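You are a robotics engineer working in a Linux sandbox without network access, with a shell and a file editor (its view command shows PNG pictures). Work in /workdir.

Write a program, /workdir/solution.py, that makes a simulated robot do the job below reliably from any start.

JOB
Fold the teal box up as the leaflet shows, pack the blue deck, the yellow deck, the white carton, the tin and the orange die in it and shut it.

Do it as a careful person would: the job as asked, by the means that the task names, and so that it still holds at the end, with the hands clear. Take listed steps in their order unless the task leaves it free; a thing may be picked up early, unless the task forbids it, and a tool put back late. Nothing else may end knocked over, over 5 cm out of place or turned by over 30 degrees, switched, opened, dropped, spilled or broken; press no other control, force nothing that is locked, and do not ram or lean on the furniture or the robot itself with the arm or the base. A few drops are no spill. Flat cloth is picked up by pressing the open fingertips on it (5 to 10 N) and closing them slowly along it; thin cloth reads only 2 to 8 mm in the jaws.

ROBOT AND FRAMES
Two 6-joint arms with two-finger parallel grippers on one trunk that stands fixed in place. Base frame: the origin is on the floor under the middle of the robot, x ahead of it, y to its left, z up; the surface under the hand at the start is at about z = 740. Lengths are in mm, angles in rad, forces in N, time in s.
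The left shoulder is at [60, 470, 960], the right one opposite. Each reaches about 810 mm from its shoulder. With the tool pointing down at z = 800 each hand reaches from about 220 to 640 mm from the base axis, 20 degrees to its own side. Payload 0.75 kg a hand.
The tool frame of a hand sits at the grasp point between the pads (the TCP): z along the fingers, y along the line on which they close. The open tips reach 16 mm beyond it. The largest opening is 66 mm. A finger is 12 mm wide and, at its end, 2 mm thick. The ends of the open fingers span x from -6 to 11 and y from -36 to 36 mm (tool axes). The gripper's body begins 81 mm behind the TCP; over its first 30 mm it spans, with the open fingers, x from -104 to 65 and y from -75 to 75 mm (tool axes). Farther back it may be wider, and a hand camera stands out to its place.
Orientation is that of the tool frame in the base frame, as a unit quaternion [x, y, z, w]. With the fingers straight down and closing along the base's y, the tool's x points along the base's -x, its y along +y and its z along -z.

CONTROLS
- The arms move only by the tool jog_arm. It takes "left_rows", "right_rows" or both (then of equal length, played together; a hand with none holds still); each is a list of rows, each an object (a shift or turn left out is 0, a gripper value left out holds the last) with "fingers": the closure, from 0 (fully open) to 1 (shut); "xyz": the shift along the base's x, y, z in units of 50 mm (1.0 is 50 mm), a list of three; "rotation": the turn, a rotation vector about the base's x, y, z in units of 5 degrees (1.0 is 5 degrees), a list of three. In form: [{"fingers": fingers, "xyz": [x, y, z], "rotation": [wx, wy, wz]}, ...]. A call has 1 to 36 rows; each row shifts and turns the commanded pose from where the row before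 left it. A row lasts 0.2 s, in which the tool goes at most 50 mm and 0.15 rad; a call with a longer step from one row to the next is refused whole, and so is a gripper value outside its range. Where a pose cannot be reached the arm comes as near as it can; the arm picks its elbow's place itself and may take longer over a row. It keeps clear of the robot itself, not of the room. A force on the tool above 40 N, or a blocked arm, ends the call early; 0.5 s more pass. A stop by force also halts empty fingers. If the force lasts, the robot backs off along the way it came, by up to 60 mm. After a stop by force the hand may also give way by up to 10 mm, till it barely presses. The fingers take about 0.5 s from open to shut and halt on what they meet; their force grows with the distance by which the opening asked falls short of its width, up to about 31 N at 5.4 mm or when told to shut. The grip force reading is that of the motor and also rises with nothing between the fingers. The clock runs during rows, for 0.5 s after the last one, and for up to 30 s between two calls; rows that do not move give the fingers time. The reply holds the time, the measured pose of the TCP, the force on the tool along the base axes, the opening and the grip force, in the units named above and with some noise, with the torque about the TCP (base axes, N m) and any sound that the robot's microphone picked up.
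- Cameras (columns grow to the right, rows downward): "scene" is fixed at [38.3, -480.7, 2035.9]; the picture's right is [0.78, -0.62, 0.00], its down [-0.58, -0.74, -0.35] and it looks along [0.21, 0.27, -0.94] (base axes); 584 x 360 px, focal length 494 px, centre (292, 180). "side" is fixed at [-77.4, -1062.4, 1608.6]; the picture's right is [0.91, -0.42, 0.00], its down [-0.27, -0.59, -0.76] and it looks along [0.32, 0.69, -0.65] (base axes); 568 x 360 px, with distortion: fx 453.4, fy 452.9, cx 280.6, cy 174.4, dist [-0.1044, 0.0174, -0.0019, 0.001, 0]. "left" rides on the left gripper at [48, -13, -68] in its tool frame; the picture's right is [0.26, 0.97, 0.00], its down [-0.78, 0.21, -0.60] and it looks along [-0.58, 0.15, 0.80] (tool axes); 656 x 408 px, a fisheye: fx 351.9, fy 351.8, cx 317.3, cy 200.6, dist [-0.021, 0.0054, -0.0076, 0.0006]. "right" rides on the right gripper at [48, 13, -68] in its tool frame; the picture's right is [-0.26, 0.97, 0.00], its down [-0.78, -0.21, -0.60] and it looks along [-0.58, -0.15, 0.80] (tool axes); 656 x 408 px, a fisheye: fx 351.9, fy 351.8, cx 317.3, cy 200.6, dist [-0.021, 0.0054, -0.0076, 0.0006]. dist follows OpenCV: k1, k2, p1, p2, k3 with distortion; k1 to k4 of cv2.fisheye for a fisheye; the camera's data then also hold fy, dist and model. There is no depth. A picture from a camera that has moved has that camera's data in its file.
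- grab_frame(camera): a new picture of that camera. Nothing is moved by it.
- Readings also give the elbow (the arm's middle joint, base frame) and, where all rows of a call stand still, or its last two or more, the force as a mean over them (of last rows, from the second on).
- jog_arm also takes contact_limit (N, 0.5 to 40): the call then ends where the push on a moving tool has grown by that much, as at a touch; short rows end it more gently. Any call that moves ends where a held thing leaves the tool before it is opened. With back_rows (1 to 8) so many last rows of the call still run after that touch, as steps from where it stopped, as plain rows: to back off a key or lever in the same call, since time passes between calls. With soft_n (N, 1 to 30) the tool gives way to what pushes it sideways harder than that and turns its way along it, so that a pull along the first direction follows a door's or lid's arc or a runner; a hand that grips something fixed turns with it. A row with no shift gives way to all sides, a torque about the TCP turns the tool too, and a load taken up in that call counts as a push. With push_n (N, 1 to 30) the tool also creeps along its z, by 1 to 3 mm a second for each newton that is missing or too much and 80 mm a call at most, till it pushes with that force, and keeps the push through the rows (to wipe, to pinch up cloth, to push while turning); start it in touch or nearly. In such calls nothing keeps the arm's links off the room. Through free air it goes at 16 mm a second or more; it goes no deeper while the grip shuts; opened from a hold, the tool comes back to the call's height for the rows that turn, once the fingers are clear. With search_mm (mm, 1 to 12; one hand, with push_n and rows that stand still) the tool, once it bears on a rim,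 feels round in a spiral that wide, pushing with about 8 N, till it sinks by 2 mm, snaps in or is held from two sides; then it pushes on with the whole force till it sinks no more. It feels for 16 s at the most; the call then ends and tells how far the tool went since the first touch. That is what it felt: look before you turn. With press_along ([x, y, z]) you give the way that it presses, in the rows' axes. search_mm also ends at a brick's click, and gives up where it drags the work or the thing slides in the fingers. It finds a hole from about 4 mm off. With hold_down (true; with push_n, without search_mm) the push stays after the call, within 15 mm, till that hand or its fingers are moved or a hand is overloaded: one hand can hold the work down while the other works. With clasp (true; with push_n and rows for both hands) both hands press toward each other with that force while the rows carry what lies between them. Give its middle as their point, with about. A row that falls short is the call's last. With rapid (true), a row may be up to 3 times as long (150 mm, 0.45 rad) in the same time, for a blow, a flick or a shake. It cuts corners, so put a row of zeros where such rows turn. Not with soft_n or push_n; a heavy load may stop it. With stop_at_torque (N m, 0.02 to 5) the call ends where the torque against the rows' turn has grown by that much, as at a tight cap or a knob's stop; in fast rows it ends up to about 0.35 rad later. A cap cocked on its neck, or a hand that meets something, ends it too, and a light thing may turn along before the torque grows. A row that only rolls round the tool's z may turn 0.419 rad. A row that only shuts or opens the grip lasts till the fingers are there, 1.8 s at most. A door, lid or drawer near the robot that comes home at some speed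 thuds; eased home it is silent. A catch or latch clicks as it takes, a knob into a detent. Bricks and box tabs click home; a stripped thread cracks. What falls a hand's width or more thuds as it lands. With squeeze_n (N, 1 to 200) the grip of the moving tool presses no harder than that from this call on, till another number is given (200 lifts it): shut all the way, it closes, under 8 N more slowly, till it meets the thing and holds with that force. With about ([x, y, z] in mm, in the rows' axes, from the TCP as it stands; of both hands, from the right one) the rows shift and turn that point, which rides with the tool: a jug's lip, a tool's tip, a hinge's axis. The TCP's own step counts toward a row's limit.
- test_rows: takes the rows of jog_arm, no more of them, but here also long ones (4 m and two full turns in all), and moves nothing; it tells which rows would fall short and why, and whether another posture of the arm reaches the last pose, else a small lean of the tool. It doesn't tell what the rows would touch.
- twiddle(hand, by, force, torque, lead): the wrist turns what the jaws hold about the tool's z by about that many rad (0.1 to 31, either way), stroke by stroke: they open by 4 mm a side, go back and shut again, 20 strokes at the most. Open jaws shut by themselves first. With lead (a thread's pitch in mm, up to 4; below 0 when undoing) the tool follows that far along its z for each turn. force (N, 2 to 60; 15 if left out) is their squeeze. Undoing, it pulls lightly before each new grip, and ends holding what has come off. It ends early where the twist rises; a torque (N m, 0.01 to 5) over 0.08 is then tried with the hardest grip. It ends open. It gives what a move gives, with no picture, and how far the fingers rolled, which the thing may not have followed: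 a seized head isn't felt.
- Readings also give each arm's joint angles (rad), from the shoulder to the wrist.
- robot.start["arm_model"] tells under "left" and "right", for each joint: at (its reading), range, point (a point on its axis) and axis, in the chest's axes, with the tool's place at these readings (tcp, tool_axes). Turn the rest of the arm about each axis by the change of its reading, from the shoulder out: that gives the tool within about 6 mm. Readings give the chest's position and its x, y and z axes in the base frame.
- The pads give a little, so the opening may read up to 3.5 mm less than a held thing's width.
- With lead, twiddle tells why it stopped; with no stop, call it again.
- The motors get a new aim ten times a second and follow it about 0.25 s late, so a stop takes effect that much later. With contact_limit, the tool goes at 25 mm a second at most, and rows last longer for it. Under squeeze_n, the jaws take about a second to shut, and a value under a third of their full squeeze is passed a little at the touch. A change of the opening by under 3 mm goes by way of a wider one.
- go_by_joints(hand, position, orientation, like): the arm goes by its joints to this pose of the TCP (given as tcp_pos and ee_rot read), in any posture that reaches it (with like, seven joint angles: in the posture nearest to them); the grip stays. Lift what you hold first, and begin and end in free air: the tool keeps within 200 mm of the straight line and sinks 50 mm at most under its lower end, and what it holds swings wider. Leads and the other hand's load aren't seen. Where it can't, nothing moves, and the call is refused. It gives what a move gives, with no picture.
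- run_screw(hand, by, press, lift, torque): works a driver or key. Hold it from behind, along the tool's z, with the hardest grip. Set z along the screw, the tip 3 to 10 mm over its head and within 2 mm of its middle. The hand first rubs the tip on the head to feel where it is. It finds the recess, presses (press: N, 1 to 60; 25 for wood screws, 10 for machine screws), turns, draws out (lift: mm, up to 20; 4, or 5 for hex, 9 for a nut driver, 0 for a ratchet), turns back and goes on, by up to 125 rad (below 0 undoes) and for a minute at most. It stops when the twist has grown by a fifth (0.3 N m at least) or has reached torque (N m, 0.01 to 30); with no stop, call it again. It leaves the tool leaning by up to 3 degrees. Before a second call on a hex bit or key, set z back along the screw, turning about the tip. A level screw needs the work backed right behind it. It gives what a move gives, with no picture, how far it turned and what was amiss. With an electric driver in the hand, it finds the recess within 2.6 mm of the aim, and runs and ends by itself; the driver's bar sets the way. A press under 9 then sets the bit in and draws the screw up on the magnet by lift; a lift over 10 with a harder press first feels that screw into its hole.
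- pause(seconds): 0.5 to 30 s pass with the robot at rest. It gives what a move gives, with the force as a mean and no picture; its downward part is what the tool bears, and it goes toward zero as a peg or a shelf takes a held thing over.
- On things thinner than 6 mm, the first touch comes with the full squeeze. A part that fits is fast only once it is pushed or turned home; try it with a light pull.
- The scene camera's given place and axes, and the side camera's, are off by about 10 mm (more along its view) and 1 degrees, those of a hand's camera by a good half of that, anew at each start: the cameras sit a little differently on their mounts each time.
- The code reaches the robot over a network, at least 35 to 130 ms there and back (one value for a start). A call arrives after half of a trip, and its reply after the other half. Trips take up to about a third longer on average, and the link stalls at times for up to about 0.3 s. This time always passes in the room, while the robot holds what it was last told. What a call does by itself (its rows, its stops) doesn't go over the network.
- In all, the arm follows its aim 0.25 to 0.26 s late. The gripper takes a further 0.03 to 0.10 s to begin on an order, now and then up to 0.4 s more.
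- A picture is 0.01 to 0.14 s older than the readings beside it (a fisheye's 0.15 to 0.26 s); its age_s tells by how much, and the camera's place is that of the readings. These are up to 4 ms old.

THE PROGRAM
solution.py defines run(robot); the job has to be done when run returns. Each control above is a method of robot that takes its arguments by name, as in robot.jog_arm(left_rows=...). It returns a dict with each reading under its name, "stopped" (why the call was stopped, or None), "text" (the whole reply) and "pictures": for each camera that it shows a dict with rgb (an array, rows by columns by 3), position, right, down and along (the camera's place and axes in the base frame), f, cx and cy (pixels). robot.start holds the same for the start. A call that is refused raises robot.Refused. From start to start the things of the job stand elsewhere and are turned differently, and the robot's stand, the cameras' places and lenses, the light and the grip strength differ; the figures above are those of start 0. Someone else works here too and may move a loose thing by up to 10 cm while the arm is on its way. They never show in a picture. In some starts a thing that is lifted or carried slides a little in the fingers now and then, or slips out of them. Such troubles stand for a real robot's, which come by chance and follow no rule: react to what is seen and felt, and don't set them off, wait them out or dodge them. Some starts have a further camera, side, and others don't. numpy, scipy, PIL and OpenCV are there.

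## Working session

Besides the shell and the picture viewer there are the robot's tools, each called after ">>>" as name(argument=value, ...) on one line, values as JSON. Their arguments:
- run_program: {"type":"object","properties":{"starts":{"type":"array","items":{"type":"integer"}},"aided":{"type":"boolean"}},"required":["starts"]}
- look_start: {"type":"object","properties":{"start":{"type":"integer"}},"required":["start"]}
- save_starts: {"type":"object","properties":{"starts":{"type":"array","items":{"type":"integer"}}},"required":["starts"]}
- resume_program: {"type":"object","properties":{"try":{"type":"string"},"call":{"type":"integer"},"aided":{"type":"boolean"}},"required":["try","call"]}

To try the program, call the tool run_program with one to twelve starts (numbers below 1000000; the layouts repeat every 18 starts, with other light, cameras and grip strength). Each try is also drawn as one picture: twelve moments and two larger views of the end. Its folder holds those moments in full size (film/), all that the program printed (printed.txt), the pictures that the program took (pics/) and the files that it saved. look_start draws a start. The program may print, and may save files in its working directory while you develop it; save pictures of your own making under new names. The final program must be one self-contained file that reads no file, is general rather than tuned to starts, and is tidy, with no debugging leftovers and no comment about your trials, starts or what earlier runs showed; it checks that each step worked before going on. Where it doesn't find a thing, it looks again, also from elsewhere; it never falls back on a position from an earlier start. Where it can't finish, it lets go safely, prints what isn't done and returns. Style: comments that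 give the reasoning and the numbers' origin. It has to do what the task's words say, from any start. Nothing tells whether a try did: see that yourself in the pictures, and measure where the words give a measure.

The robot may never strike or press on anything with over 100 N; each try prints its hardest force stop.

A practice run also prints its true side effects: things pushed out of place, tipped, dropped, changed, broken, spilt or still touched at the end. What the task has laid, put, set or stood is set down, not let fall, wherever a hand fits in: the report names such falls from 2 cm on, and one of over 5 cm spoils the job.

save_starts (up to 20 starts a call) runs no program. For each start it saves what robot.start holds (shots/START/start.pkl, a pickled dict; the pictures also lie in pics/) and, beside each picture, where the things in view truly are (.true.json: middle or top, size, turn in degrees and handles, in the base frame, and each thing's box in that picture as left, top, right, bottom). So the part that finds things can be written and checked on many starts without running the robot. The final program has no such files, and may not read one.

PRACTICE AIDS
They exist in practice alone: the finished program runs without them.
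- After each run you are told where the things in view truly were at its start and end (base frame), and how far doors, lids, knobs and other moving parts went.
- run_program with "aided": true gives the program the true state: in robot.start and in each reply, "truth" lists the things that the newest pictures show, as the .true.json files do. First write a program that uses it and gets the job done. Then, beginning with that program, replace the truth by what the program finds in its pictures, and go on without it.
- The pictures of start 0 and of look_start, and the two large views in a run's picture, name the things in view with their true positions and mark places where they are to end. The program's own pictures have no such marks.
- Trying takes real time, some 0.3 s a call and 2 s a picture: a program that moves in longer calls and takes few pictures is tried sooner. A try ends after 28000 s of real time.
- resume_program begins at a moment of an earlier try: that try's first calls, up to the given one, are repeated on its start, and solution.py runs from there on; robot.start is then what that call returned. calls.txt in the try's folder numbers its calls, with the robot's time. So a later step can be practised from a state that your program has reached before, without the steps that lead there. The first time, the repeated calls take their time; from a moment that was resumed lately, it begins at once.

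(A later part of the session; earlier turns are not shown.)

```bash
cd /workdir; cat runs/077_start2081/printed.txt | head -50; ls runs/077_start2081; ls runs/077_start2081/pics | tail -80 | tr '\n' ' '
```

```text
Stopped, as the lid would not stay shut. Not done: shut the lid; leave the board in its place and the hands clear.
calls.txt
film
film.png
pics
printed.txt
solution.py
744_left.json 744_left.png 746_left.json 746_left.png 756_left.json 756_left.png 768_left.json 768_left.png 770_left.json 770_left.png 783_left.json 783_left.png 785_left.json 785_left.png 800_left.json 800_left.png 803_left.json 803_left.png 809_right.json 809_right.png 821_left.json 821_left.png 824_left.json 824_left.png 833_left.json 833_left.png 835_left.json 835_left.png 851_left.json 851_left.png 852_scene.json 852_scene.png 854_left.json 854_left.png 856_left.json 856_left.png 859_left.json 859_left.png 868_left.json 868_left.png 871_left.json 871_left.png 881_left.json 881_left.png 883_left.json 883_left.png 896_left.json 896_left.png 897_scene.json 897_scene.png 899_left.json 899_left.png 901_left.json 901_left.png 915_left.json 915_left.png 917_left.json 917_left.png 930_left.json 930_left.png 933_left.json 933_left.png 942_left.json 942_left.png 945_left.json 945_left.png 954_left.json 954_left.png 966_left.json 966_left.png 968_left.json 968_left.png 970_left.json 970_left.png 985_left.json 985_left.png 987_left.json 987_left.png 989_left.json 989_left.png 
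```

```bash
cd /workdir; cp solution.py dev/solution_077.py; ls runs/077_start2081/pics/*.png | xargs -n1 basename | tr '\n' ' '; echo; cat dev/pic.py; sed -n 440,903p src/h_job.py
```

```text
000_left.png 000_right.png 000_scene.png 000_side.png 004_scene.png 007_left.png 010_left.png 012_left.png 015_left.png 019_right.png 022_right.png 024_right.png 027_right.png 030_right.png 032_scene.png 033_scene.png 036_right.png 050_right.png 065_right.png 088_right.png 091_right.png 098_right.png 1005_left.png 1008_left.png 1011_left.png 1013_left.png 1014_scene.png 1016_left.png 1017_scene.png 1019_left.png 101_right.png 1020_scene.png 1022_left.png 1023_scene.png 1025_left.png 1028_left.png 1041_left.png 1052_left.png 1054_left.png 1069_left.png 1071_left.png 1086_left.png 1089_left.png 121_right.png 134_right.png 146_right.png 148_right.png 167_right.png 180_right.png 189_right.png 200_right.png 207_right.png 217_right.png 227_right.png 237_right.png 245_left.png 257_left.png 260_left.png 274_left.png 284_right.png 294_right.png 302_right.png 311_right.png 323_right.png 328_right.png 340_right.png 350_right.png 355_right.png 366_right.png 376_right.png 385_right.png 391_left.png 393_left.png 399_left.png 402_left.png 405_left.png 411_left.png 414_left.png 416_left.png 421_left.png 424_left.png 427_right.png 431_left.png 437_left.png 440_left.png 442_left.png 448_left.png 451_left.png 453_left.png 466_left.png 481_left.png 485_left.png 491_left.png 496_left.png 511_left.png 513_left.png 528_left.png 530_left.png 545_left.png 549_left.png 552_left.png 562_left.png 576_left.png 578_left.png 592_left.png 595_left.png 602_right.png 603_scene.png 605_right.png 606_scene.png 608_right.png 609_scene.png 611_right.png 612_scene.png 614_right.png 622_left.png 629_left.png 631_left.png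 640_left.png 655_left.png 657_left.png 672_left.png 674_left.png 688_left.png 691_left.png 699_left.png 702_left.png 712_left.png 714_left.png 727_left.png 728_scene.png 730_left.png 732_left.png 735_left.png 744_left.png 746_left.png 756_left.png 768_left.png 770_left.png 783_left.png 785_left.png 800_left.png 803_left.png 809_right.png 821_left.png 824_left.png 833_left.png 835_left.png 851_left.png 852_scene.png 854_left.png 856_left.png 859_left.png 868_left.png 871_left.png 881_left.png 883_left.png 896_left.png 897_scene.png 899_left.png 901_left.png 915_left.png 917_left.png 930_left.png 933_left.png 942_left.png 945_left.png 954_left.png 966_left.png 968_left.png 970_left.png 985_left.png 987_left.png 989_left.png 
# pic.py run callno... : pictures taken at those calls
import sys,glob,cv2,numpy as np,os,pickle
ims=[]
for a in sys.argv[1:]:
    if 'start' in a:
        run=glob.glob('/workdir/runs/'+a)[0]; log,views=pickle.load(open(run+'/log.pkl','rb'))
        fs=sorted(glob.glob(run+'/pics/*.png'),key=lambda f:int(os.path.basename(f).split('_')[0])); fs=[f for f in fs if '/000_' not in f]
        fs=fs[len(fs)-len(views):]; continue
    i=min(range(len(views)),key=lambda i:abs(views[i]['n']-int(a))); f=fs[i]
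    im=cv2.imread(f)
    if 'left' in f or 'right' in f: im=cv2.rotate(im,cv2.ROTATE_180)
    im=(255*(im/255.)**0.75).astype(np.uint8)
    im=cv2.resize(im,(656,408),interpolation=cv2.INTER_CUBIC); cv2.putText(im,run[-10:]+' '+str(views[i]['n']),(4,18),0,.6,(0,255,255),2); ims.append(im)
cols=min(3 if len(ims)!=4 else 2,len(ims))
while len(ims)%cols: ims.append(ims[0]*0)
g=np.vstack([np.hstack(ims[i:i+cols]) for i in range(0,len(ims),cols)])
if g.shape[1]>1600: g=cv2.resize(g,None,fx=1600/g.shape[1],fy=1600/g.shape[1],interpolation=cv2.INTER_AREA)
cv2.imwrite('/tmp/a.png',g)
        if not self.see("left"):
            self.survey("left")

    def front_wall(self):
        """Done when the wall has been pressed home, and either both tabs have clicked or it is seen to stay."""
        rig, clicks, pressed = self.rig, self.rig.clicks, False
        for _ in range(8):
            if self.box.angle["front"] < 22:
                self.release()
                self.raise_front()
            elif not self.grip:
                self.hold_side(self.front_place).hold(push=20)
                self.survey("left", (0, 60, 20), (10, 3))
            elif self.box.angle["front"] < 75:
                self.roll_over()
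                pressed = False
            else:
                self.pin()
                if rig.clicks >= clicks + 2 or pressed:
                    self.release()
                    # Latched, these angles are fixed by the blank's own measures.
                    self.expect({"front": (89.5, 0.3), "top": (83, 0.3), "inner": (96, 0.3), "front ear1": (89.5, 0.3),
                                 "front ear-1": (89.5, 0.3), "side1": (90.5, 1), "side-1": (89.5, 1)})
                    return self.survey("right", (0, -30, 20), (6, 2))
                self.check_front()
                pressed = True
        raise Failed("the front wall would not roll over")

    def back_ears(self):
        """With the left hand still pinning the box, the back ears are bent till they stay square.
        Else they would spring the back wall, and with it the lid, open again."""
        if not self.left.push.any():
            self.hold_front(*self.front_place)
            self.release()
            self.pin(look=True)
            self.survey("right", (0, -30, 20), (10, 3))
        for s in (-1, 1):
            self.ear(s, -1, 85, True)
        let_go(self.rig, "left", 40, 0)


def ear_name(s, end):
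    return f"{'front' if end > 0 else 'back'} ear{s}"


# ---------------------------------------------------------------- the leaflet's pictures 7 and 8

class Lid(Walls):
    """Back wall and lid up, wings and tuck flap in. The left hand holds the box down by its front wall."""

    def hold_for_lid(self, x=405):
        """At x = 405 the right hand gets at the near wing without meeting the robot's stand."""
        if not self.grip or abs(self.grip.box.x - x) > 10:
            self.hold_front(x, min(self.board_edge - 115, -100), 0)
            if self.box.angle["back"] > 22:
                self.survey_lid()

    def survey_lid(self, x=0):
        self.grip.renew()
        self.survey("right", (x, -150, 70), (5, 2))

    def lift_lid(self):
        """As with the front wall, the box is lifted so that a finger gets under the lid, whose flap ends
        at u = 230. Swept past the upright, the back wall springs back to about 38 degrees."""
        rig, grip = self.rig, self.grip

        def outer(u, z, tilt=-48, step=8):
            return self.back_cut(-35).pose(u, z, tilt, OPEN, 1, step=step)

        def arc(*angles):
            return [outer(170 * cosd(a), 170 * sind(a), -35) for a in angles]
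        self.approach("right", lambda: outer(243, 90, step=30))
        grip.hold(32)
        rig.go("right", [outer(243, 70, step=30), outer(243, 18, step=12)], within=2.5)
        rig.move("right", [outer(230, 7, step=5), outer(208, 7, step=5)])
        grip.hold(push=20, step=3)
        rig.move("right", [outer(208 * cosd(a), 208 * sind(a), np.interp(a, (20, 90), (-48, -25)))
                           for a in (10, 20, 30, 40)])
        rig.move("right", arc(55, 70, 85, 100, 105), rest=15)
        self.note("right")
        rig.move("right", arc(90, 70, 50) + [outer(150, 140, -35), outer(190, 230, -35, 20)])
        self.expect({"back": (34, 15), "lid": (13, 8), "flap": (0, 3), "wing1": (0, 2), "wing-1": (0, 2)})
        self.survey_lid()

    def raise_lid(self):
        self.hold_for_lid()
        for _ in range(3):
            if self.box.angle["back"] <= 22:
                self.lift_lid()
        if self.box.angle["back"] <= 22:
            raise Failed("the back wall would not come up")

    def roll_wing(self, s):
        """Pinches a wing from the lid's free end and rolls it over to 130 degrees. The lid is swung
        up meanwhile, as the wrist can't turn so far about a low one."""
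        rig, name = self.rig, f"wing{s}"
        back, lid = self.box.angle["back"], self.box.angle["lid"]
        # The angles of the wing, the back wall and the lid. It ends about where they stay by themselves.
        way = [(self.box.angle[name], back, lid), (35, (back + 70) / 2, lid), (70, 72, 12), (95, 87, 5),
               (130, 66, 8), (100, 55, 10), (68, 47, 11)]

        def pose(side, slant, angles, out=0.0, opening=0.0, step=5.0):
            along = vec(-s * sind(slant), cosd(slant))
            return self.box.bent(dict(zip((name, "back", "lid"), angles))).holding(
                name, *(vec(s * (WING_X + 22), LID_Y - 113) - out * along), along, side, opening, step)
        # By choice the long side of the gripper's body is over the lid, not out beside the box.
        k = first(self.right, ((k, [pose(*k, way[0], 50)] + [pose(*k, w) for w in way])
                               for k in product((-s, s), (20, 14, 8, 0, -8))))
        self.go("right", [pose(*k, way[0], 50, 56, 30), pose(*k, way[0], 0, 56, 12)], within=2)
        rig.move("right", [pose(*k, way[0])], rest=3, squeeze_n=200)
        rig.move("right", [pose(*k, w) for w in way[1:4]], rest=10)
        rig.move("right", [pose(*k, way[4], step=3)], rest=15)
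        self.note("right")
        rig.move("right", [pose(*k, w) for w in way[5:]] + [pose(*k, way[-1], 0, 30)] * 2
                 + [pose(*k, way[-1], 60, 30, 15)])
        self.expect({name: (55, 22), "back": (38, 5), "lid": (11, 4), "flap": (0, 4)})
        self.survey_lid(s * 40)

    def crease_wing(self, s, spot):
        """Squeezes a half folded wing nearly flat on the lid, after which it stays square. One finger
        is behind the lid, 33 mm from the crease; the other one takes the edge of the wing (36 mm wide)."""
        rig, name = self.rig, f"wing{s}"
        R, t = self.box.frames()["lid"]
        rest = self.box.angle[name]

        def pose(side, tilt, span, ask=None, back=0.0, gap=0.0, step=3.0, out=0.0):
            across, outward = R @ vec(s * sind(tilt), 0, cosd(tilt)), R @ vec(s * cosd(tilt), 0, -sind(tilt))
            # A finger's side tapers by 11 degrees; so slanted, it lies along the crease.
            along = cosd(11) * R[:, 1] - sind(11) * outward
            corner = R @ vec(s * (WING_X - 33), LID_Y - 105 - back, -CARD / 2) + t
            return Pose(corner + (TIP_HALF + out) * outward + (span / 2 - gap) * across, tool(along, side * across),
                        span if ask is None else ask, step=step)

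        def span(tilt):
            # The wing's edge stays on the same spot of the pad, so far from its inboard side.
            return 33 * sind(tilt) + np.sqrt(36 ** 2 - (33 * cosd(tilt) - spot) ** 2) + CARD / 2
        edge = vec(33 + 36 * cosd(rest), 36 * sind(rest))
        start = np.degrees(np.arctan2(*edge) - np.arcsin(spot / np.linalg.norm(edge)))
        tilts = np.linspace(start, 0, 6)
        gap = (OPEN - span(start)) / 2
        ways = {k: [pose(k, start, OPEN, None, back, gap - 3, step, 10) for back, step in ((100, 30), (0, 12))]
                for k in (1, -1)}
        side = first(self.right, ((k, way + [pose(k, a, 40) for a in tilts]) for k, way in ways.items()))
        self.go("right", ways[side], within=2)
        # A light squeeze, while the hand rolls, lets the edge stick to the pad; the full one comes last.
        rig.move("right", [pose(side, start, OPEN, gap=gap), pose(side, start, span(start), 14)], rest=4, squeeze_n=14)
        dbg('crease', spot, '%.0f/%.0f' % (self.right.opening, span(start)))
        rig.move("right", [pose(side, a, span(a), 14) for a in tilts[1:]])
        dbg('%.0f/%.0f' % (self.right.opening, span(0)))
        rig.move("right", [pose(side, 0, 15, 14)], rest=10, squeeze_n=200)
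        self.note("right")
        rig.move("right", [pose(side, 0, 56, gap=5), pose(side, 0, 56, None, 100, 5, 15)])
        self.expect({name: (85, 12), "back": (self.box.angle["back"], 4), "lid": (self.box.angle["lid"], 4)})
        self.survey_lid(s * 40)

    def wings(self):
        """Wings go in between the side walls by themselves only if they stand nearly square. For the
        far one the box is drawn near, which keeps the hand away from what stands beyond it."""
        for s, x in ((1, self.near_x), (-1, 405)):
            # Where the edge slips off the pad, the next go puts it on another spot.
            for shift in (0, 0, -2, 2, -3.5, 3.5):
                if self.box.angle[f"wing{s}"] < 82:
                    self.hold_for_lid(x)
                    if self.box.angle[f"wing{s}"] < 55:
                        self.roll_wing(s)
                    else:
                        self.crease_wing(s, 8.5 + 1.7 * s + shift)
            if self.box.angle[f"wing{s}"] < 77:
                raise Failed("a wing of the lid would not stay folded")

    def roll_flap(self):
        """Pinches the tuck flap and rolls it to 105 degrees, with the lid lowered to 30 for the wrist's sake.
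        It stays at about 55: left so, it presses on the front wall from inside and keeps the lid shut."""
        rig, box = self.rig, self.box

        def pose(side, low, angle, back=0.0, opening=0.0):
            bent = box.bent({"back": box.angle["back"] - low, "flap": angle})
            return bent.holding("flap", 0, FLAP_Y - 12 - back, (0, 1), side, opening, 6)
        low, now = box.angle["back"] + box.angle["lid"] - 30, box.angle["flap"]
        way = [(0, now), (low / 2, max(now, 30)), (low, 70), (low, 105)]
        side = first(self.right, ((k, [pose(k, *w) for w in way]) for k in (1, -1)))
        self.go("right", [pose(side, 0, now, 60, 50), pose(side, 0, now, 0, 50)], within=2)
        rig.move("right", [pose(side, 0, now)], rest=3, squeeze_n=200)
        rig.move("right", [pose(side, *w) for w in way], rest=10)
        self.note("right")
        rig.move("right", [pose(side, low, 65), pose(side, 0, 58), *[pose(side, 0, 58, 0, 30)] * 2,
                           pose(side, 0, 58, 60, 30)])
        self.expect({"flap": (45, 20), "back": (32, 5), "lid": (13, 4)})
        self.survey_lid()

    def flap(self):
        self.hold_for_lid()
        for _ in range(3):
            self.roll_flap()
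            if self.box.angle["flap"] > 42:
                return
        raise Failed("the tuck flap would not stay folded")


# ---------------------------------------------------------------- packing and shutting

class Job(Lid):
    """The things are packed and the lid is tucked in (the leaflet's picture 9)."""

    def set_down(self):
        """Sets the open box 20 mm from the board, where both hands reach into it, unless it is there."""
        place = self.near_x, min(self.board_edge - 102, -60), 0
        for _ in range(3):
            if not self.grip and (self.box.off(Box(*place)) < 35 or self.gape < 45):
                return
            self.hold_front(*place)
            self.release()
            self.survey("left", moved=(10, 3))
        raise Failed("the box can't be set beside the board")

    def carrying(self, thing, hand, lean, yaw, y, slide, farther=0):
        """Poses that take a thing from its place to y in the line of its slot: 0 above it, 1 round it,
        2 lifted, 3 over the box, then down and along to the slot, and last away. For more reach the
        hand leans about the line on which it closes, so the thing stays level."""
        x, side = thing.slot[0], SIDE[hand]
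        box = self.box.moved(self.box.x, self.box.y - side * farther, self.box.yaw)
        R = tool(-EZ, side * EX) @ turn(EY, -lean)
        # The tips are 13 mm below the thing's top. A leaning hand grips off the middle, toward itself.
        held = vec(0, side * min(lean, thing.size[1] - 25) / 3, thing.size[2] - 13) + 6 * R[:, 2] * [1, 1, 0]

        def pose(place, yaw, opening=None, step=20.0, push=0):
            return Pose(place + turn(EZ, yaw) @ held, turn(EZ, yaw) @ R, opening, -push * EZ, step)
        # At y = 24 each thing passes the front wall's top with over 10 mm to spare.
        over, entry = vec(*thing.foot[:2], TABLE + WALL + 12), min(y + slide, 24)
        return [pose(over + 15 * EZ, yaw, OPEN), pose(thing.foot, yaw, min(thing.size[0] + 22, OPEN), 10),
                pose(over, yaw, step=12), pose(box.at(x, entry, WALL + 12), box.yaw),
                pose(box.at(x, entry, 36), box.yaw, step=8), pose(box.at(x, y + slide, 28), box.yaw, step=5),
                pose(box.at(x, y + slide, CARD + 3), box.yaw, step=8),
                pose(box.at(x, y, CARD + 2), box.yaw, step=4), pose(box.at(x, y, CARD), box.yaw, step=2, push=3),
                pose(box.at(x, y, WALL + 22), box.yaw, OPEN)]

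    def transfer(self, thing):
        """A hand and its way of taking a thing to its slot, or else to the front half of the box,
        which both hands reach. By choice it would do for a box 10 mm farther off, too, as the two
        hands see the box that differently."""
        margins, leans = ((0.04, 10), (0.015, 0)), (0, 12, 20, 26, 31, 36)
        for y, slide in ((thing.slot[1], thing.slide), (22, 0)):
            for (margin, farther), lean, (hand, side) in product(margins, leans, SIDE.items()):
                for yaw in sorted(thing.yaws(), key=lambda a: abs(wrap(a - self.box.yaw - 25 * side))):
                    if self.rig.arms[hand].reaches(self.carrying(thing, hand, lean, yaw, y, slide, farther), margin):
                        return hand, lean, yaw, y, slide
        raise Failed(f"no hand can take the {thing.name} to the box")

    def stow(self, thing):
        """One go at putting a thing in its slot. It ends with the thing's place seen anew."""
        rig, (hand, lean, yaw, y, slide) = self.rig, self.transfer(thing)
        arm, before = rig.arms[hand], thing.foot
        self.stand_off("right" if hand == "left" else "left")
        self.go(hand, self.carrying(thing, hand, lean, yaw, y, slide)[:1])
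        self.sight = Sight(rig.look(hand))
        if not self.locate(thing, 130):
            self.stand_off("right")
            return self.hunt(thing)
        turned = 0 if thing.round else wrap(thing.yaw - yaw, thing.period)
        plan = hand, lean, yaw + turned, y, slide
        way = self.carrying(thing, *plan)
        take = way[1]
        # A thing that lies elsewhere than was thought is looked at once more, from right above it.
        moved = np.linalg.norm(thing.foot - before) > 15 or abs(turned) > 20
        if moved or self.stowed(thing, 9) or not arm.reaches(way, 0):
            return
        dbg(*plan[:2])
        down = [Pose(take.p + up * EZ, take.R, take.opening, step=step) for up, step in ((50, 30), (30, 10))]
        rig.go(hand, down, within=2)
        rig.move(hand, [take])
        rig.move(hand, [Pose(take.p, take.R, 0)], rest=3, squeeze_n=200)
        dbg('w%.0f' % arm.opening)

        def holds():
            # The pads give by about 2 mm.
            return abs(arm.opening - thing.size[0] + 2) < 6 or 'MOCK' in globals()
        self.load = hand, [way[2], Pose(take.p + 6 * EZ, take.R, step=8), Pose(take.p, take.R, push=-3 * EZ, step=2)]
        if holds():
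            rig.move(hand, way[2:4], loaded=True)
        if holds():
            arm.settle()
            self.see(hand)
            way = self.carrying(thing, *plan)[3:]
            if arm.reaches(way, 0):
                rig.move(hand, way[:-1], loaded=True, rest=2)
                thing.foot, thing.yaw = self.box.at(thing.slot[0], y, CARD), self.box.yaw
            else:
                self.put_back()
        self.load = None
        # Between the packed things the fingers have room to open by 4 mm each.
        p, R, wide = arm.p, arm.R, min(arm.opening + 8, OPEN)
        top = arm.fk(arm.raised(arm.true_q, TABLE + 90))[0]
        rig.move(hand, [Pose(p, R, wide, step=2)] * 3 + [Pose((p + top) / 2, R, step=10), Pose(top, R, OPEN)])
        self.see(hand)
        if not self.locate(thing, 130, expected=True):
            self.stand_off("right")
            self.hunt(thing)

    def stowed(self, thing, within):
        """Whether a thing is seen in its slot to so many mm, and square to twice as many degrees."""
        return (np.abs(self.box.local(thing.foot)[:2] - thing.slot).max() < within
                and (thing.round or abs(wrap(thing.yaw - self.box.yaw, thing.period)) < 2 * within))

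    def pack(self):
        """Within 9 mm of its slot a thing leaves room for the next one, and for the wings and the flap."""
        for thing in self.things:
            for _ in range(8):
                if not thing.packed:
                    self.set_down()
                    self.stow(thing)
                    thing.packed = self.stowed(thing, 9)
            thing.packed = thing.packed or self.stowed(thing, 15)
            if not thing.packed:
                raise Failed(f"the {thing.name} is not in its place in the box")

    def prop_lid(self):
        """The right hand's lower finger brings the back wall upright, and its upper one brings the
        lid half down. Gives that hand's poses, by the place of its upper fingertip."""
        rig, pinned = self.rig, self.gape > 45
        self.stand_off("right")
        if pinned:
            self.pin((0.2, -0.8, -1), look=True)
        back = self.back_cut(-30)

        def behind(u, z, opening=60, tilt=-45, step=8, inward=0):
            return back.pose(u, z, tilt, opening, -1, step=step, inward=inward)
        self.go("right", [behind(215, 170, 0, -48, 30), behind(205, 70, 0, -48, 20)])
        rig.move("right", [behind(150 * cosd(a), 150 * sind(a), 0, -48) for a in (25, 40, 55, 70, 88)])
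        rig.move("right", [behind(-3, 105, step=5), behind(-6, 68, step=5), behind(-40, 72, step=3)])
        if pinned:
            rig.move("left", [Pose(self.left.p + 5 * EZ, self.left.R, step=4),
                              self.front_cut(-30, 8).pose(45, 80, -42, 0, step=15)])
        self.expect({"back": (91, 1), "lid": (max(50, 89 - self.gape), 8), "flap": (self.box.angle["flap"], 6)},
                    {"lid": 80}, {"lid": 20})
        return behind

    def tuck_flap(self, behind):
        """The left hand's lower finger bends the flap in and leads it down inside the front wall,
        while the right hand pushes against it from behind so that the box stays put."""
        rig, left, front = self.rig, self.left, self.front_cut(-30, 8)
        gape, rest = self.gape, self.box.angle["flap"]
        hinge = vec(-2 * END_Y - WALL * cosd(self.box.angle["back"]), WALL + CARD / 2)

        def on_flap(most, angle, gap=0.0, push=0, step=4, opening=28):
            """The lower fingertip on the flap's outer face, 21 of its 34 mm down, with the lid open by
            so much at most. The upper finger lies on the lid and keeps it from sliding off the end."""
            lid = min(gape, most)
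            down = vec(cosd(lid - angle), sind(lid - angle))
            crease = hinge + (LID_Y - FLAP_Y) * vec(cosd(lid), sind(lid))
            u, z = crease + 21 * down + (gap + CARD / 2) * vec(-down[1], down[0])
            return front.pose(u, z, -42, opening, 1, push=push, step=step)

        def both(inward, *poses):
            for pose in poses:
                pose.push -= inward * front.out
            rig.play({"left": left.plan(poses), "right": self.right.plan([behind(-40, 72, inward=inward)])})
        rig.go("left", [on_flap(gape, rest, gap, step=step, opening=38) for gap, step in ((35, 20), (8, 10))], within=2)
        both(2, on_flap(gape, rest, -1, 2, 2))
        both(7, on_flap(min(gape - 2, 38), rest + 15, 0, 5, 2))
        both(11, on_flap(28, 92, 0, 4, 3))
        # The flap's end meets the wall's top with the lid 13 degrees open. By then it is well inside.
        both(15, on_flap(19, 120, 0, 3, 3))
        self.note("left")
        both(15, on_flap(14, 120, 0, 2, 2))
        # Now the upper finger presses the lid down, while the lower one rolls away.
        both(12, front.pose(-18, 52, -22, 38, 1, push=4, step=2))
        self.note("left")
        # A flap that stands on the wall keeps the finger up; it must not be crushed there.
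        if front.tip(left, 1)[1] < 72:
            both(4, front.pose(-11, 50, -8, 38, 1, push=6, step=2))
            both(3, front.pose(-1, 51, 0, 42, 1, push=5, step=2), front.pose(-1, 45, 0, 42, 1, push=8, step=1))
            self.note("left")
            both(0, front.pose(-4, 60, 0, 42, 1))
        else:
            both(0, on_flap(30, 90, 10, opening=OPEN), on_flap(gape, rest, 35, step=10, opening=OPEN))
        rig.move("left", [front.pose(50, 130, -30, OPEN, step=15)], rest=10)

    def tuck(self):
        behind = self.prop_lid()
        for _ in range(3):
            self.approach("left", lambda: self.front_cut(-30, 8).pose(70, 120, -50, OPEN, step=15))
            if self.gape > 60 or self.box.angle["flap"] < 15:
                break
            self.tuck_flap(behind)
            self.check_lid()
            if self.gape < 7.5:
                break
        self.rig.move("right", [behind(-25, 90), behind(60, 170, tilt=-35, step=20)], rest=5)
        self.check_lid()

    def check_lid(self):
        """Looks whether the lid is shut, or propped, or has sprung open, with its flap folded or not."""
        others = (82, 58, 66), (48, 24, 56), (50, 52, 56), (50, 55, -20)
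        self.expect({"back": (88, 6), "lid": (88, 14), "flap": (87, 8), "wing1": (93, 3), "wing-1": (93, 3)},
                    *(dict(zip(LID, angles)) for angles in others))
        self.survey("left", moved=(6, 2))

    def press_lid(self):
        """Presses down a lid whose flap is inside already, with whichever hand reaches it."""
        front = self.front_cut(-30, 8)
        way = [front.pose(-22, 120, -10, 0, step=30), front.pose(-22, 88, -10, 0, step=10),
               front.pose(-18, 46, -10, 0, push=10, step=3), front.pose(-18, 110, -10, OPEN, step=15)]
        hand, other = HANDS if self.left.reaches(way) else HANDS[::-1]
        self.stand_off(other)
        self.go(hand, way[:2], within=3)
        self.rig.move(hand, way[2:3], rest=3, contact_limit=16)
        self.rig.move(hand, way[3:], rest=10)
        self.stand_off("right")
        self.check_lid()

    def shut(self):
        """A lid that is open by under 7.5 degrees has over a third of its flap below the wall's top."""
        for _ in range(4):
            if self.gape > 7.5:
                self.set_down()
                self.tuck()
            elif self.gape > 3:
                self.press_lid()
        if self.gape > 5:
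            raise Failed("the lid would not stay shut")

    def finish(self):
        if self.board_home is not None:
            self.put_board_back()
            self.check_lid()
            self.shut()
        self.park("left")
        self.park("right")

    def give_up(self):
        """Leaves nothing in the hands, and the hands clear."""
        self.withdraw()
        for hand in HANDS:
            with suppress(Failed):
                self.park(hand)


LID = ("back", "lid", "flap")
EARS = [ear_name(s, end) for end in (1, -1) for s in (1, -1)]
# Each step, the creases that it works on, and what it does in words.
STEPS = [(Job.calibrate, (), "find the blank"),
         (Job.make_room, (), "make room for the blank"),
         (Job.side_walls, ("side1", "side-1"), "fold the side walls up"),
         (Job.ears, EARS, "fold the ears in"),
         (Job.front_wall, ("front", "top", "inner"), "roll the front wall over"),
         (Job.back_ears, EARS[2:], "set the back ears square"),
         (Job.raise_lid, LID, "raise the back wall and the lid"),
         (Job.wings, (*LID, "wing1", "wing-1"), "fold the lid's wings"),
         (Job.flap, LID, "fold the tuck flap"),
         (Job.set_down, LID, "set the box beside the board"),
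         (Job.pack, LID, "pack the things"),
         (Job.shut, LID, "shut the lid"),
         (Job.finish, (), "leave the board in its place and the hands clear")]


def run(robot):
    job = Job(Rig(robot))
    for k, (step, creases, _) in enumerate(STEPS):
        try:
            job.attempt(step, creases)
        except Exception as trouble:     # whatever has gone wrong, the hands must not stay on the work
            print(f"Stopped, as {trouble}. Not done: " + "; ".join(words for *_, words in STEPS[k:]) + ".")
            return job.give_up()
    print("The box is folded, packed and shut.")
```

View /workdir/runs/077_start2081/film.png

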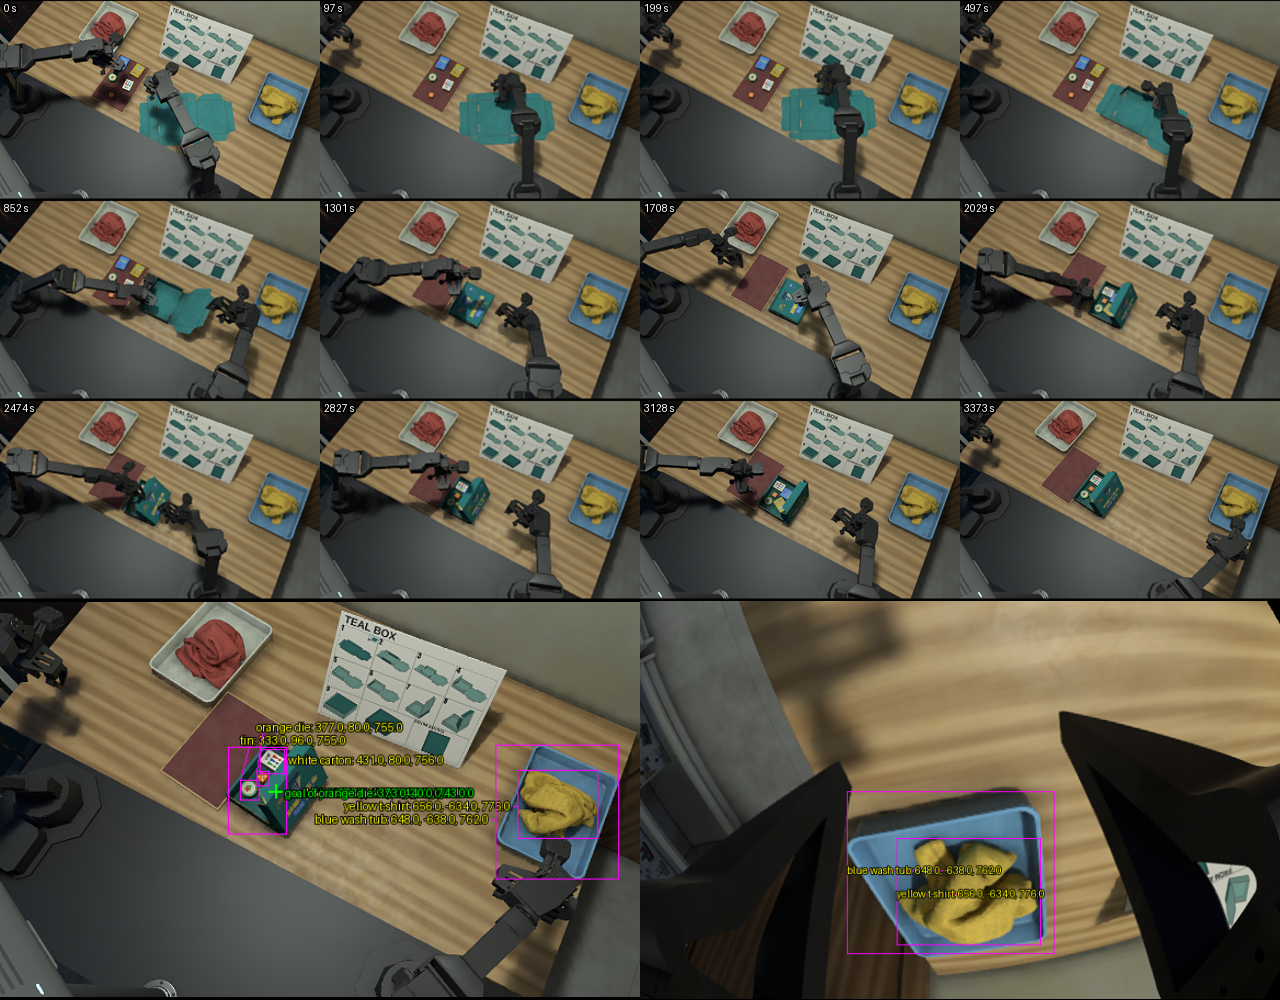

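```bash
cd /workdir; cat > dev/pp.py <<'E'
# pp.py run name... : pictures by their file number
import sys,glob,cv2,numpy as np,os
ims=[]
for a in sys.argv[1:]:
    if 'start' in a:
        run=glob.glob('/workdir/runs/'+a)[0]; continue
    f=glob.glob(run+'/pics/%03d_*.png'%int(a))[0]
    im=cv2.imread(f)
    if 'left' in f or 'right' in f: im=cv2.rotate(im,cv2.ROTATE_180)
    im=(255*(im/255.)**0.7).astype(np.uint8)
    im=cv2.resize(im,(656,408),interpolation=cv2.INTER_CUBIC); cv2.putText(im,os.path.basename(f),(4,18),0,.6,(0,255,255),2); ims.append(im)
cols=min(3 if len(ims)!=4 else 2,len(ims))
while len(ims)%cols: ims.append(ims[0]*0)
g=np.vstack([np.hstack(ims[i:i+cols]) for i in range(0,len(ims),cols)])
if g.shape[1]>1600: g=cv2.resize(g,None,fx=1600/g.shape[1],fy=1600/g.shape[1],interpolation=cv2.INTER_AREA)
cv2.imwrite('/tmp/a.png',g)
E
python3 dev/pp.py 077_start2081 451 466 481 485 491 496 511 513 528 530 545 549; sed -n 440,560p runs/077_start2081/calls.txt | tr '\n' ';' | cut -c1-3500
```

```text
440 1374.5 s jog_arm;441 1376.0 s jog_arm;442 1377.2 s jog_arm;443 1378.7 s jog_arm;444 1380.0 s jog_arm;445 1383.2 s jog_arm;446 1386.3 s jog_arm;447 1392.4 s jog_arm;448 1394.1 s jog_arm;449 1398.3 s jog_arm;450 1402.5 s jog_arm;451 1402.6 s grab_frame;452 1416.7 s jog_arm;453 1417.0 s grab_frame;454 1419.9 s jog_arm;455 1421.5 s jog_arm;456 1423.3 s jog_arm;457 1424.7 s jog_arm;458 1425.8 s jog_arm;459 1428.0 s jog_arm;460 1430.5 s jog_arm;461 1433.7 s jog_arm;462 1436.5 s jog_arm;463 1441.2 s jog_arm;464 1443.0 s jog_arm;465 1447.0 s jog_arm;466 1450.9 s jog_arm;467 1451.1 s grab_frame;468 1465.8 s jog_arm;469 1465.9 s grab_frame;470 1468.7 s jog_arm;471 1470.4 s jog_arm;472 1471.8 s jog_arm;473 1473.5 s jog_arm;474 1474.9 s jog_arm;475 1475.9 s jog_arm;476 1478.2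 s jog_arm;477 1482.3 s jog_arm;478 1487.3 s jog_arm;479 1490.0 s jog_arm;480 1495.4 s jog_arm;481 1496.8 s jog_arm;482 1500.9 s jog_arm;483 1505.0 s jog_arm;484 1505.1 s grab_frame;485 1517.7 s jog_arm;486 1519.2 s jog_arm;487 1519.3 s grab_frame;488 1530.0 s jog_arm;489 1534.0 s jog_arm;490 1534.2 s grab_frame;491 1536.9 s jog_arm;492 1538.5 s jog_arm;493 1540.8 s jog_arm;494 1544.7 s jog_arm;495 1551.6 s jog_arm;496 1558.2 s jog_arm;497 1559.1 s jog_arm;498 1563.4 s jog_arm;499 1565.0 s jog_arm;500 1565.1 s grab_frame;501 1571.0 s jog_arm;502 1572.4 s jog_arm;503 1574.8 s jog_arm;504 1578.9 s jog_arm;505 1582.3 s jog_arm;506 1587.2 s jog_arm;507 1589.9 s jog_arm;508 1594.2 s jog_arm;509 1600.5 s jog_arm;510 1605.5 s jog_arm;511 1610.0 s jog_arm;512 1613.9 s jog_arm;513 1614.0 s grab_frame;514 1626.7 s jog_arm;515 1626.9 s grab_frame;516 1630.2 s jog_arm;517 1631.7 s jog_arm;518 1634.3 s jog_arm;519 1637.6 s jog_arm;520 1641.7 s jog_arm;521 1644.5 s jog_arm;522 1647.5 s jog_arm;523 1650.2 s jog_arm;524 1653.1 s jog_arm;525 1657.2 s jog_arm;526 1658.4 s jog_arm;527 1662.7 s jog_arm;528 1666.4 s jog_arm;529 1666.5 s grab_frame;530 1680.0 s jog_arm;531 1681.5 s jog_arm;532 1681.6 s grab_frame;533 1691.7 s jog_arm;534 1693.8 s jog_arm;535 1694.8 s jog_arm;536 1698.7 s jog_arm;537 1702.2 s jog_arm;538 1702.4 s grab_frame;539 1707.7 s grab_frame;540 1710.0 s jog_arm;541 1710.1 s grab_frame;542 1714.3 s grab_frame;543 1717.3 s jog_arm;544 1717.5 s grab_frame;545 1721.6 s grab_frame;546 1726.3 s jog_arm;547 1726.4 s grab_frame;548 1730.6 s grab_frame;549 1734.1 s jog_arm;550 1734.3 s grab_frame;551 1741.9 s jog_arm;552 1745.2 s jog_arm;553 1746.8 s jog_arm;554 1748.5 s jog_arm;555 1752.7 s jog_arm;556 1756.4 s jog_arm;557 1760.1 s jog_arm;558 1760.3 s grab_frame;559 1774.0 s jog_arm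;560 1775.5 s jog_arm;
```

View /tmp/a.png

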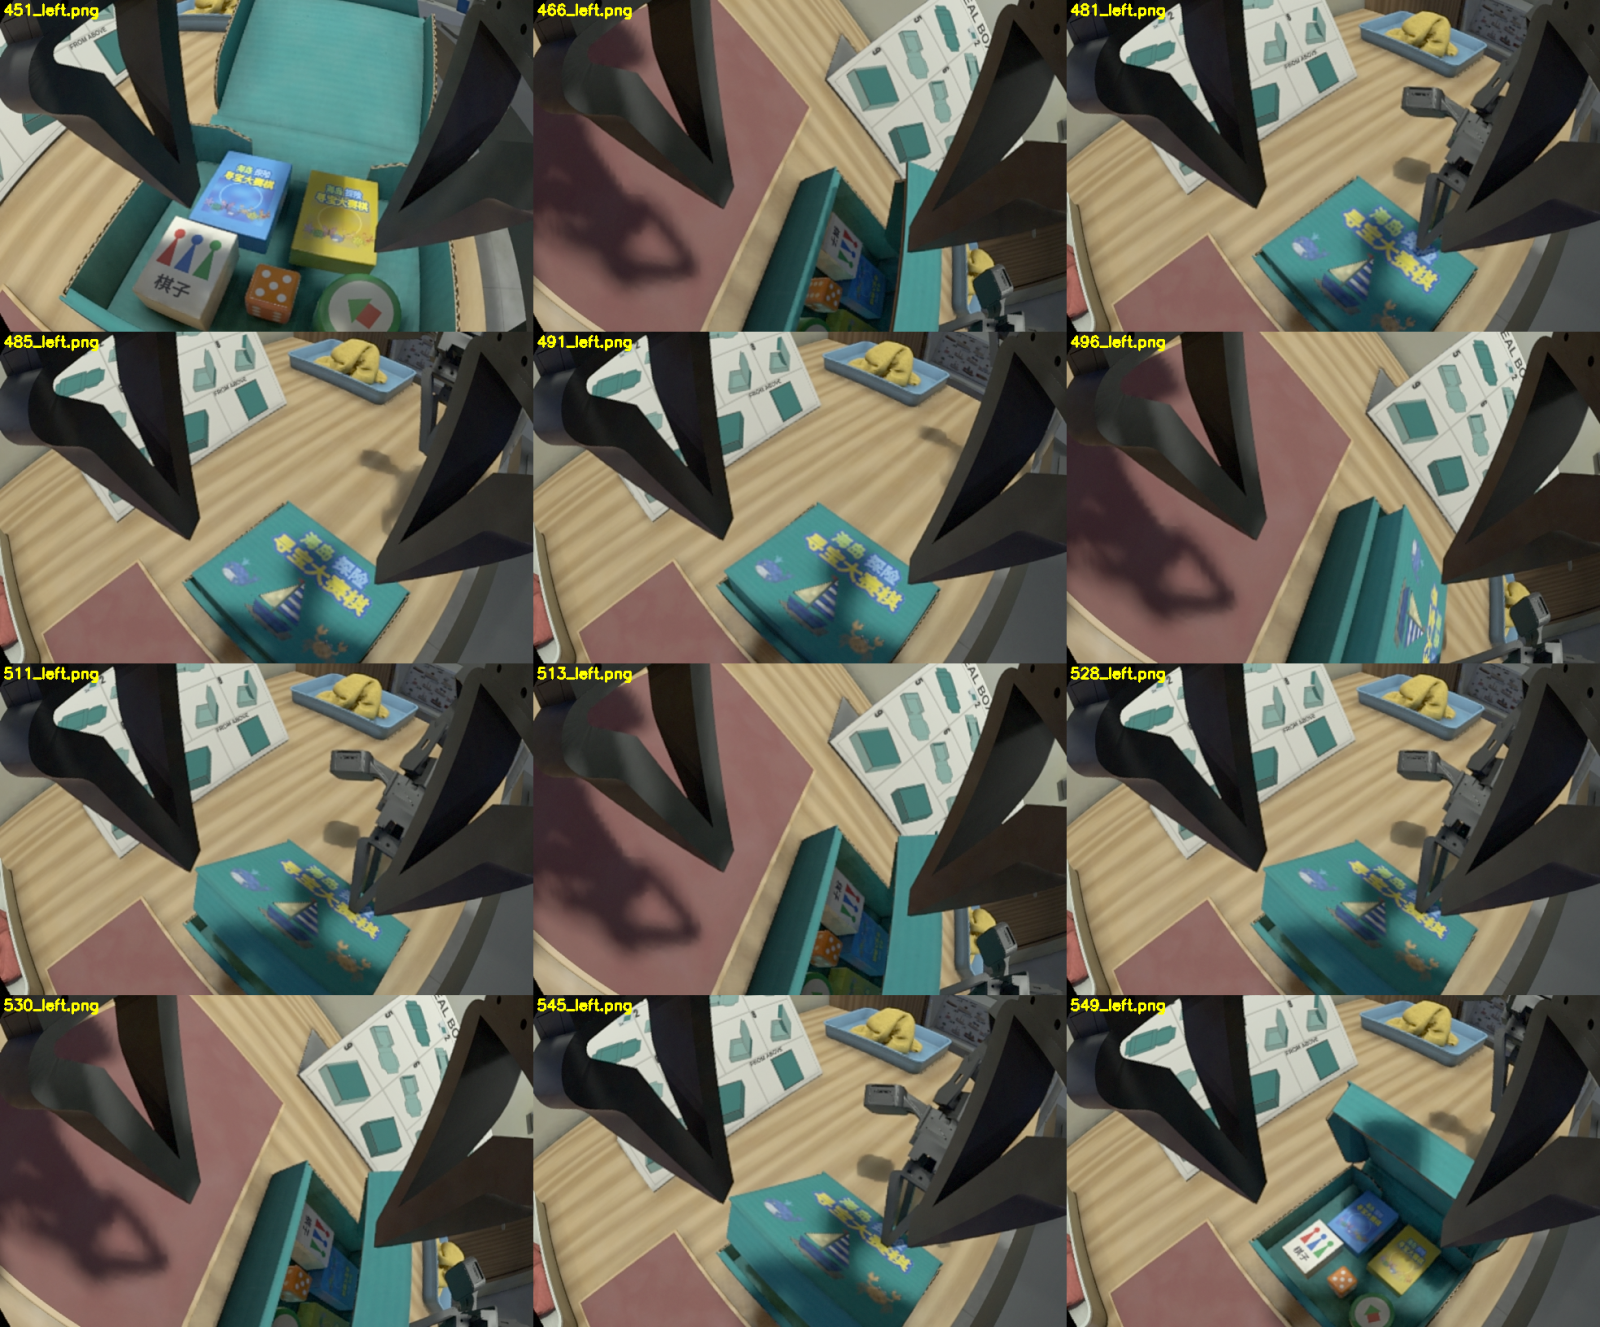

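```bash
cd /workdir; python3 - <<'E'
import cv2,numpy as np,glob
run='runs/077_start2081/pics/'
ims=[]
for n in (481,485,491):
    im=cv2.rotate(cv2.imread(run+'%d_left.png'%n),cv2.ROTATE_180)
    im=(255*(im/255.)**0.6).astype(np.uint8)
    ims.append(cv2.resize(im[190:408,200:520],None,fx=2.5,fy=2.5,interpolation=cv2.INTER_CUBIC))
im=cv2.rotate(cv2.imread(run+'496_left.png'),cv2.ROTATE_180);im=(255*(im/255.)**0.6).astype(np.uint8)
ims.append(cv2.resize(im[190:408,200:520],None,fx=2.5,fy=2.5,interpolation=cv2.INTER_CUBIC))
cv2.imwrite('/tmp/a.png',np.vstack([np.hstack(ims[:2]),np.hstack(ims[2:])]))
E
for r in runs/076_*; do echo $r; tail -8 $r/trace.txt | cut -c1-260; done | head -130
```

```text
runs/076_start1086
[403l -32,145,121 o66 SEE 0.94/1135 dz-1 e0,-4,0 be+-7 | 347,-51,-1 B=91 be+=92 L=46 ]
[409l -34,48,84 o28 F-2,5,3 | 345,-58,0 B=86 P=98 L=74 ]
[412l -31,39,63 o42 F-1,7,1 | 348,-59,0 P=108 L=81 ]
[415l -34,56,43 o42 F1,-1,6 | 348,-59,0 P=86 L=93 ]
[419l -20,68,259 o66 SEE 0.90/1528 dz-0 e1,1,0 be+-6 w++6 | 348,-59,0 w+=87 ]
[422l -19,64,255 o66 SEE 0.91/1578 dz-0 e2,0,0 be+-6 | 348,-59,0 ]
== shut 422 t=1180
== finish 424 t=1195
runs/076_start1097
[404l -32,148,123 o66 SEE 0.90/1032 dz1 e12,-6,0 be+-6 | 345,-51,-1 B=91 L=50 be+=93 ]
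[412l -29,47,88 o28 F-2,7,3 | 346,-55,0 B=84 P=105 L=73 ]
[415l -32,35,68 o39 F-1,3,2 | 346,-57,1 B=88 P=122 ]
[418l -33,56,43 o41 F0,-1,2 | 346,-56,0 P=91 L=89 ]
[422l -3,60,245 o66 SEE 0.90/1254 dz-2 e4,0,0 | 346,-56,0 ]
[425l -11,58,237 o66 SEE 0.91/1335 dz-2 e3,0,0 | 346,-56,0 ]
== shut 425 t=1192
== finish 427 t=1207
runs/076_start1100
[411l -31,145,123 o66 SEE 0.89/894 dz0 e2,-6,-1 | 347,-88,0 be-=90 B=91 L=43 ]
[418l -34,49,83 o28 F0,5,4 | 346,-95,1 B=85 P=95 L=77 ]
[421l -32,41,62 o38 F-2,8,1 | 348,-99,1 L=83 ]
[424l -35,58,40 o42 F-1,1,2 | 349,-100,1 B=89 P=86 L=94 ]
[428l -45,125,222 o66 SEE 0.92/1178 dz-4 e6,-6,0 w-+6 | 349,-100,1 ]
[431l -39,113,220 o66 SEE 0.91/1189 dz-2 e6,-6,0 | 349,-100,1 ]
== shut 431 t=1227
== finish 433 t=1242
runs/076_start1103
[419l -29,41,64 o39 F-3,8,3 | 357,-99,0 P=114 L=82 ]
[422l -32,55,44 o42 F1,-1,8 | 356,-99,0 P=88 L=92 ]
[426l -55,130,234 o66 SEE 0.93/1160 dz-2 e7,-9,0 w++6 be+-7 | 356,-99,0 be+=90 ]
[429l -51,122,232 o66 SEE 0.92/1178 dz-2 e8,-8,0 be+-7 | 356,-99,0 ]
== shut 429 t=1207
board [417.5 154.4] 8 [438l -40,131,233 o66 SEE 0.93/1002 dz-2 e5,-5,0 | 358,-207,1 ]
board [419.7  33.8] -113 [448l -44,127,232 o66 SEE 0.95/1041 dz-2 e6,-4,0 | 358,-207,1 ]
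== finish 449 t=1287
runs/076_start1113
[396l -30,47,89 o28 F-1,6,4 | 345,-57,0 be-=89 B=84 P=104 L=72 ]
[399l -31,31,70 o42 F0,4,2 | 345,-59,1 P=118 L=77 ]
  !! 400 row 1 (left): held thing left tool
[403l -34,57,42 o42 F0,-3,10 | 344,-55,0 B=90 P=90 L=90 ]
[407l -16,59,256 o66 SEE 0.90/1524 dz-0 e4,0,0 | 344,-55,0 B=87 be+=89 ]
[410l -18,57,256 o66 SEE 0.90/1635 dz-0 e3,0,0 | 344,-55,0 ]
== shut 410 t=1154
== finish 412 t=1171
runs/076_start1130
[394l -28,147,121 o66 SEE 0.96/1054 dz-2 e0,4,1 be+-7 | 353,-60,0 B=91 L=50 be+=90 ]
[400l -32,48,85 o28 F-1,4,4 | 352,-64,1 B=84 P=100 L=74 ]
[403l -31,38,66 o37 F-2,5,3 | 352,-65,1 P=114 L=80 ]
[406l -34,57,42 o42 F1,-1,3 | 352,-66,1 B=90 P=90 L=91 ]
[410l -15,65,251 o66 SEE 0.92/1366 dz-1 e3,6,0 be+-6 | 352,-66,1 ]
[413l -14,60,250 o66 SEE 0.94/1403 dz-1 e2,5,0 be+-7 | 352,-66,1 ]
== shut 413 t=1174
== finish 415 t=1189
runs/076_start1150
[379l -32,149,120 o66 SEE 0.90/854 dz2 e8,-7,0 be+-5 | 349,-78,-2 be-=90 L=49 B=91 ]
[386l -32,49,84 o28 F0,4,3 | 349,-82,-1 P=104 L=75 B=84 ]
[389l -31,41,63 o39 F-1,7,3 | 350,-84,-1 P=112 L=81 ]
[392l -34,55,43 o42 F1,-3,11 | 350,-86,-1 P=87 L=92 ]
[396l -53,127,232 o66 SEE 0.92/1136 dz-2 e8,-6,1 be+-5 | 350,-86,-1 ]
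[399l -55,120,230 o66 SEE 0.94/1212 dz-2 e8,-6,1 be+-5 | 350,-86,-1 ]
== shut 399 t=1150
== finish 401 t=1165
runs/076_start1162
[437l -30,146,123 o66 SEE 0.91/942 dz-1 e6,1,1 | 350,-59,-1 B=91 L=46 ]
[445l -31,43,88 o30 F-1,5,3 | 350,-63,-1 B=85 w-=87 P=113 L=70 ]
[448l -33,38,66 o41 F-2,6,2 | 349,-63,0 be-=89 L=80 ]
[451l -36,57,41 o42 F-1,1,3 | 348,-65,0 B=90 P=90 L=91 ]
[455l -18,71,260 o66 SEE 0.93/1466 dz-1 e6,5,1 w-+6 | 348,-65,0 ]
[458l -19,69,257 o66 SEE 0.94/1555 dz-1 e5,5,1 w-+6 be+-5 | 348,-65,0 ]
== shut 458 t=1298
== finish 460 t=1313
runs/076_start1174
[414l -30,48,88 o28 F-2,6,4 | 350,-58,-1 B=84 P=102 L=74 ]
[417l -30,40,63 o38 F-2,7,1 | 350,-60,-1 P=112 L=80 ]
  !! 418 row 8 (left): held thing left tool
[421l -34,59,40 o42 F0,-1,6 | 351,-60,-1 B=88 P=87 L=93 ]
[425l -21,65,252 o66 SEE 0.91/1518 dz-1 e-3,-1,0 be+-6 w++6 | 351,-60,-1 be+=91 ]
[428l -23,62,253 o66 SEE 0.92/1578 dz-1 e-4,-2,0 be+-6 | 351,-60,-1 ]
== shut 428 t=1244
== finish 430 t=1258
runs/076_start1188
[393l -31,151,119 o66 SEE 0.99/967 dz1 e4,-9,-1 | 354,-92,0 B=91 L=49 ]
[400l -33,50,83 o28 F-2,6,3 | 352,-95,0 B=85 P=103 L=75 ]
[403l -31,36,66 o38 F0,4,1 | 352,-96,1 P=126 ]
[406l -34,55,44 o42 F0,-1,9 | 351,-97,1 B=90 P=91 L=90 ]
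[410l -48,120,225 o65 SEE 0.94/1169 dz-2 e7,-9,0 | 351,-97,1 ]
[413l -47,115,225 o65 SEE 0.95/1222 dz-2 e8,-9,0 | 351,-97,1 ]
== shut 413 t=1199
== finish 415 t=1215
runs/076_start1215
[410l -32,149,121 o66 SEE 0.96/1047 dz1 e6,-5,0 | 343,-52,0 L=52 B=91 ]
[417l -33,50,84 o29 F-3,5,4 | 341,-54,1 P=105 L=74 B=85 ]
[420l -33,41,64 o38 F-3,8,2 | 341,-55,1 P=114 L=81 ]
[423l -35,58,42 o42 F0,0,5 | 341,-57,1 P=87 L=93 ]
[427l -16,59,248 o66 SEE 0.90/1482 dz-1 e4,0,0 | 341,-57,1 ]
[430l -16,60,243 o66 SEE 0.91/1587 dz-1 e2,-1,0 | 341,-57,1 ]
== shut 430 t=1205
== finish 432 t=1220
runs/076_start1236
[387l -29,148,119 o66 SEE 0.90/1004 dz-0 e-7,-2,0 be+-5 | 355,-54,0 B=91 L=49 ]
[397l -31,48,84 o29 F-1,5,4 | 355,-57,1 B=86 P=101 L=72 ]
[400l -31,41,63 o40 F-1,6,2 | 356,-57,1 P=106 L=81 ]
[403l -34,56,43 o43 F2,-2,2 | 355,-59,1 P=87 L=93 ]
[407l -23,71,256 o66 SEE 0.91/1256 dz-3 e-4,-1,-1 w-+6 w++6 | 355,-59,1 w+=87 ]
[410l -20,67,253 o66 SEE 0.93/1532 dz-1 e-5,-1,-1 w-+6 | 355,-59,1 ]
== shut 410 t=1148
== finish 412 t=1164
```

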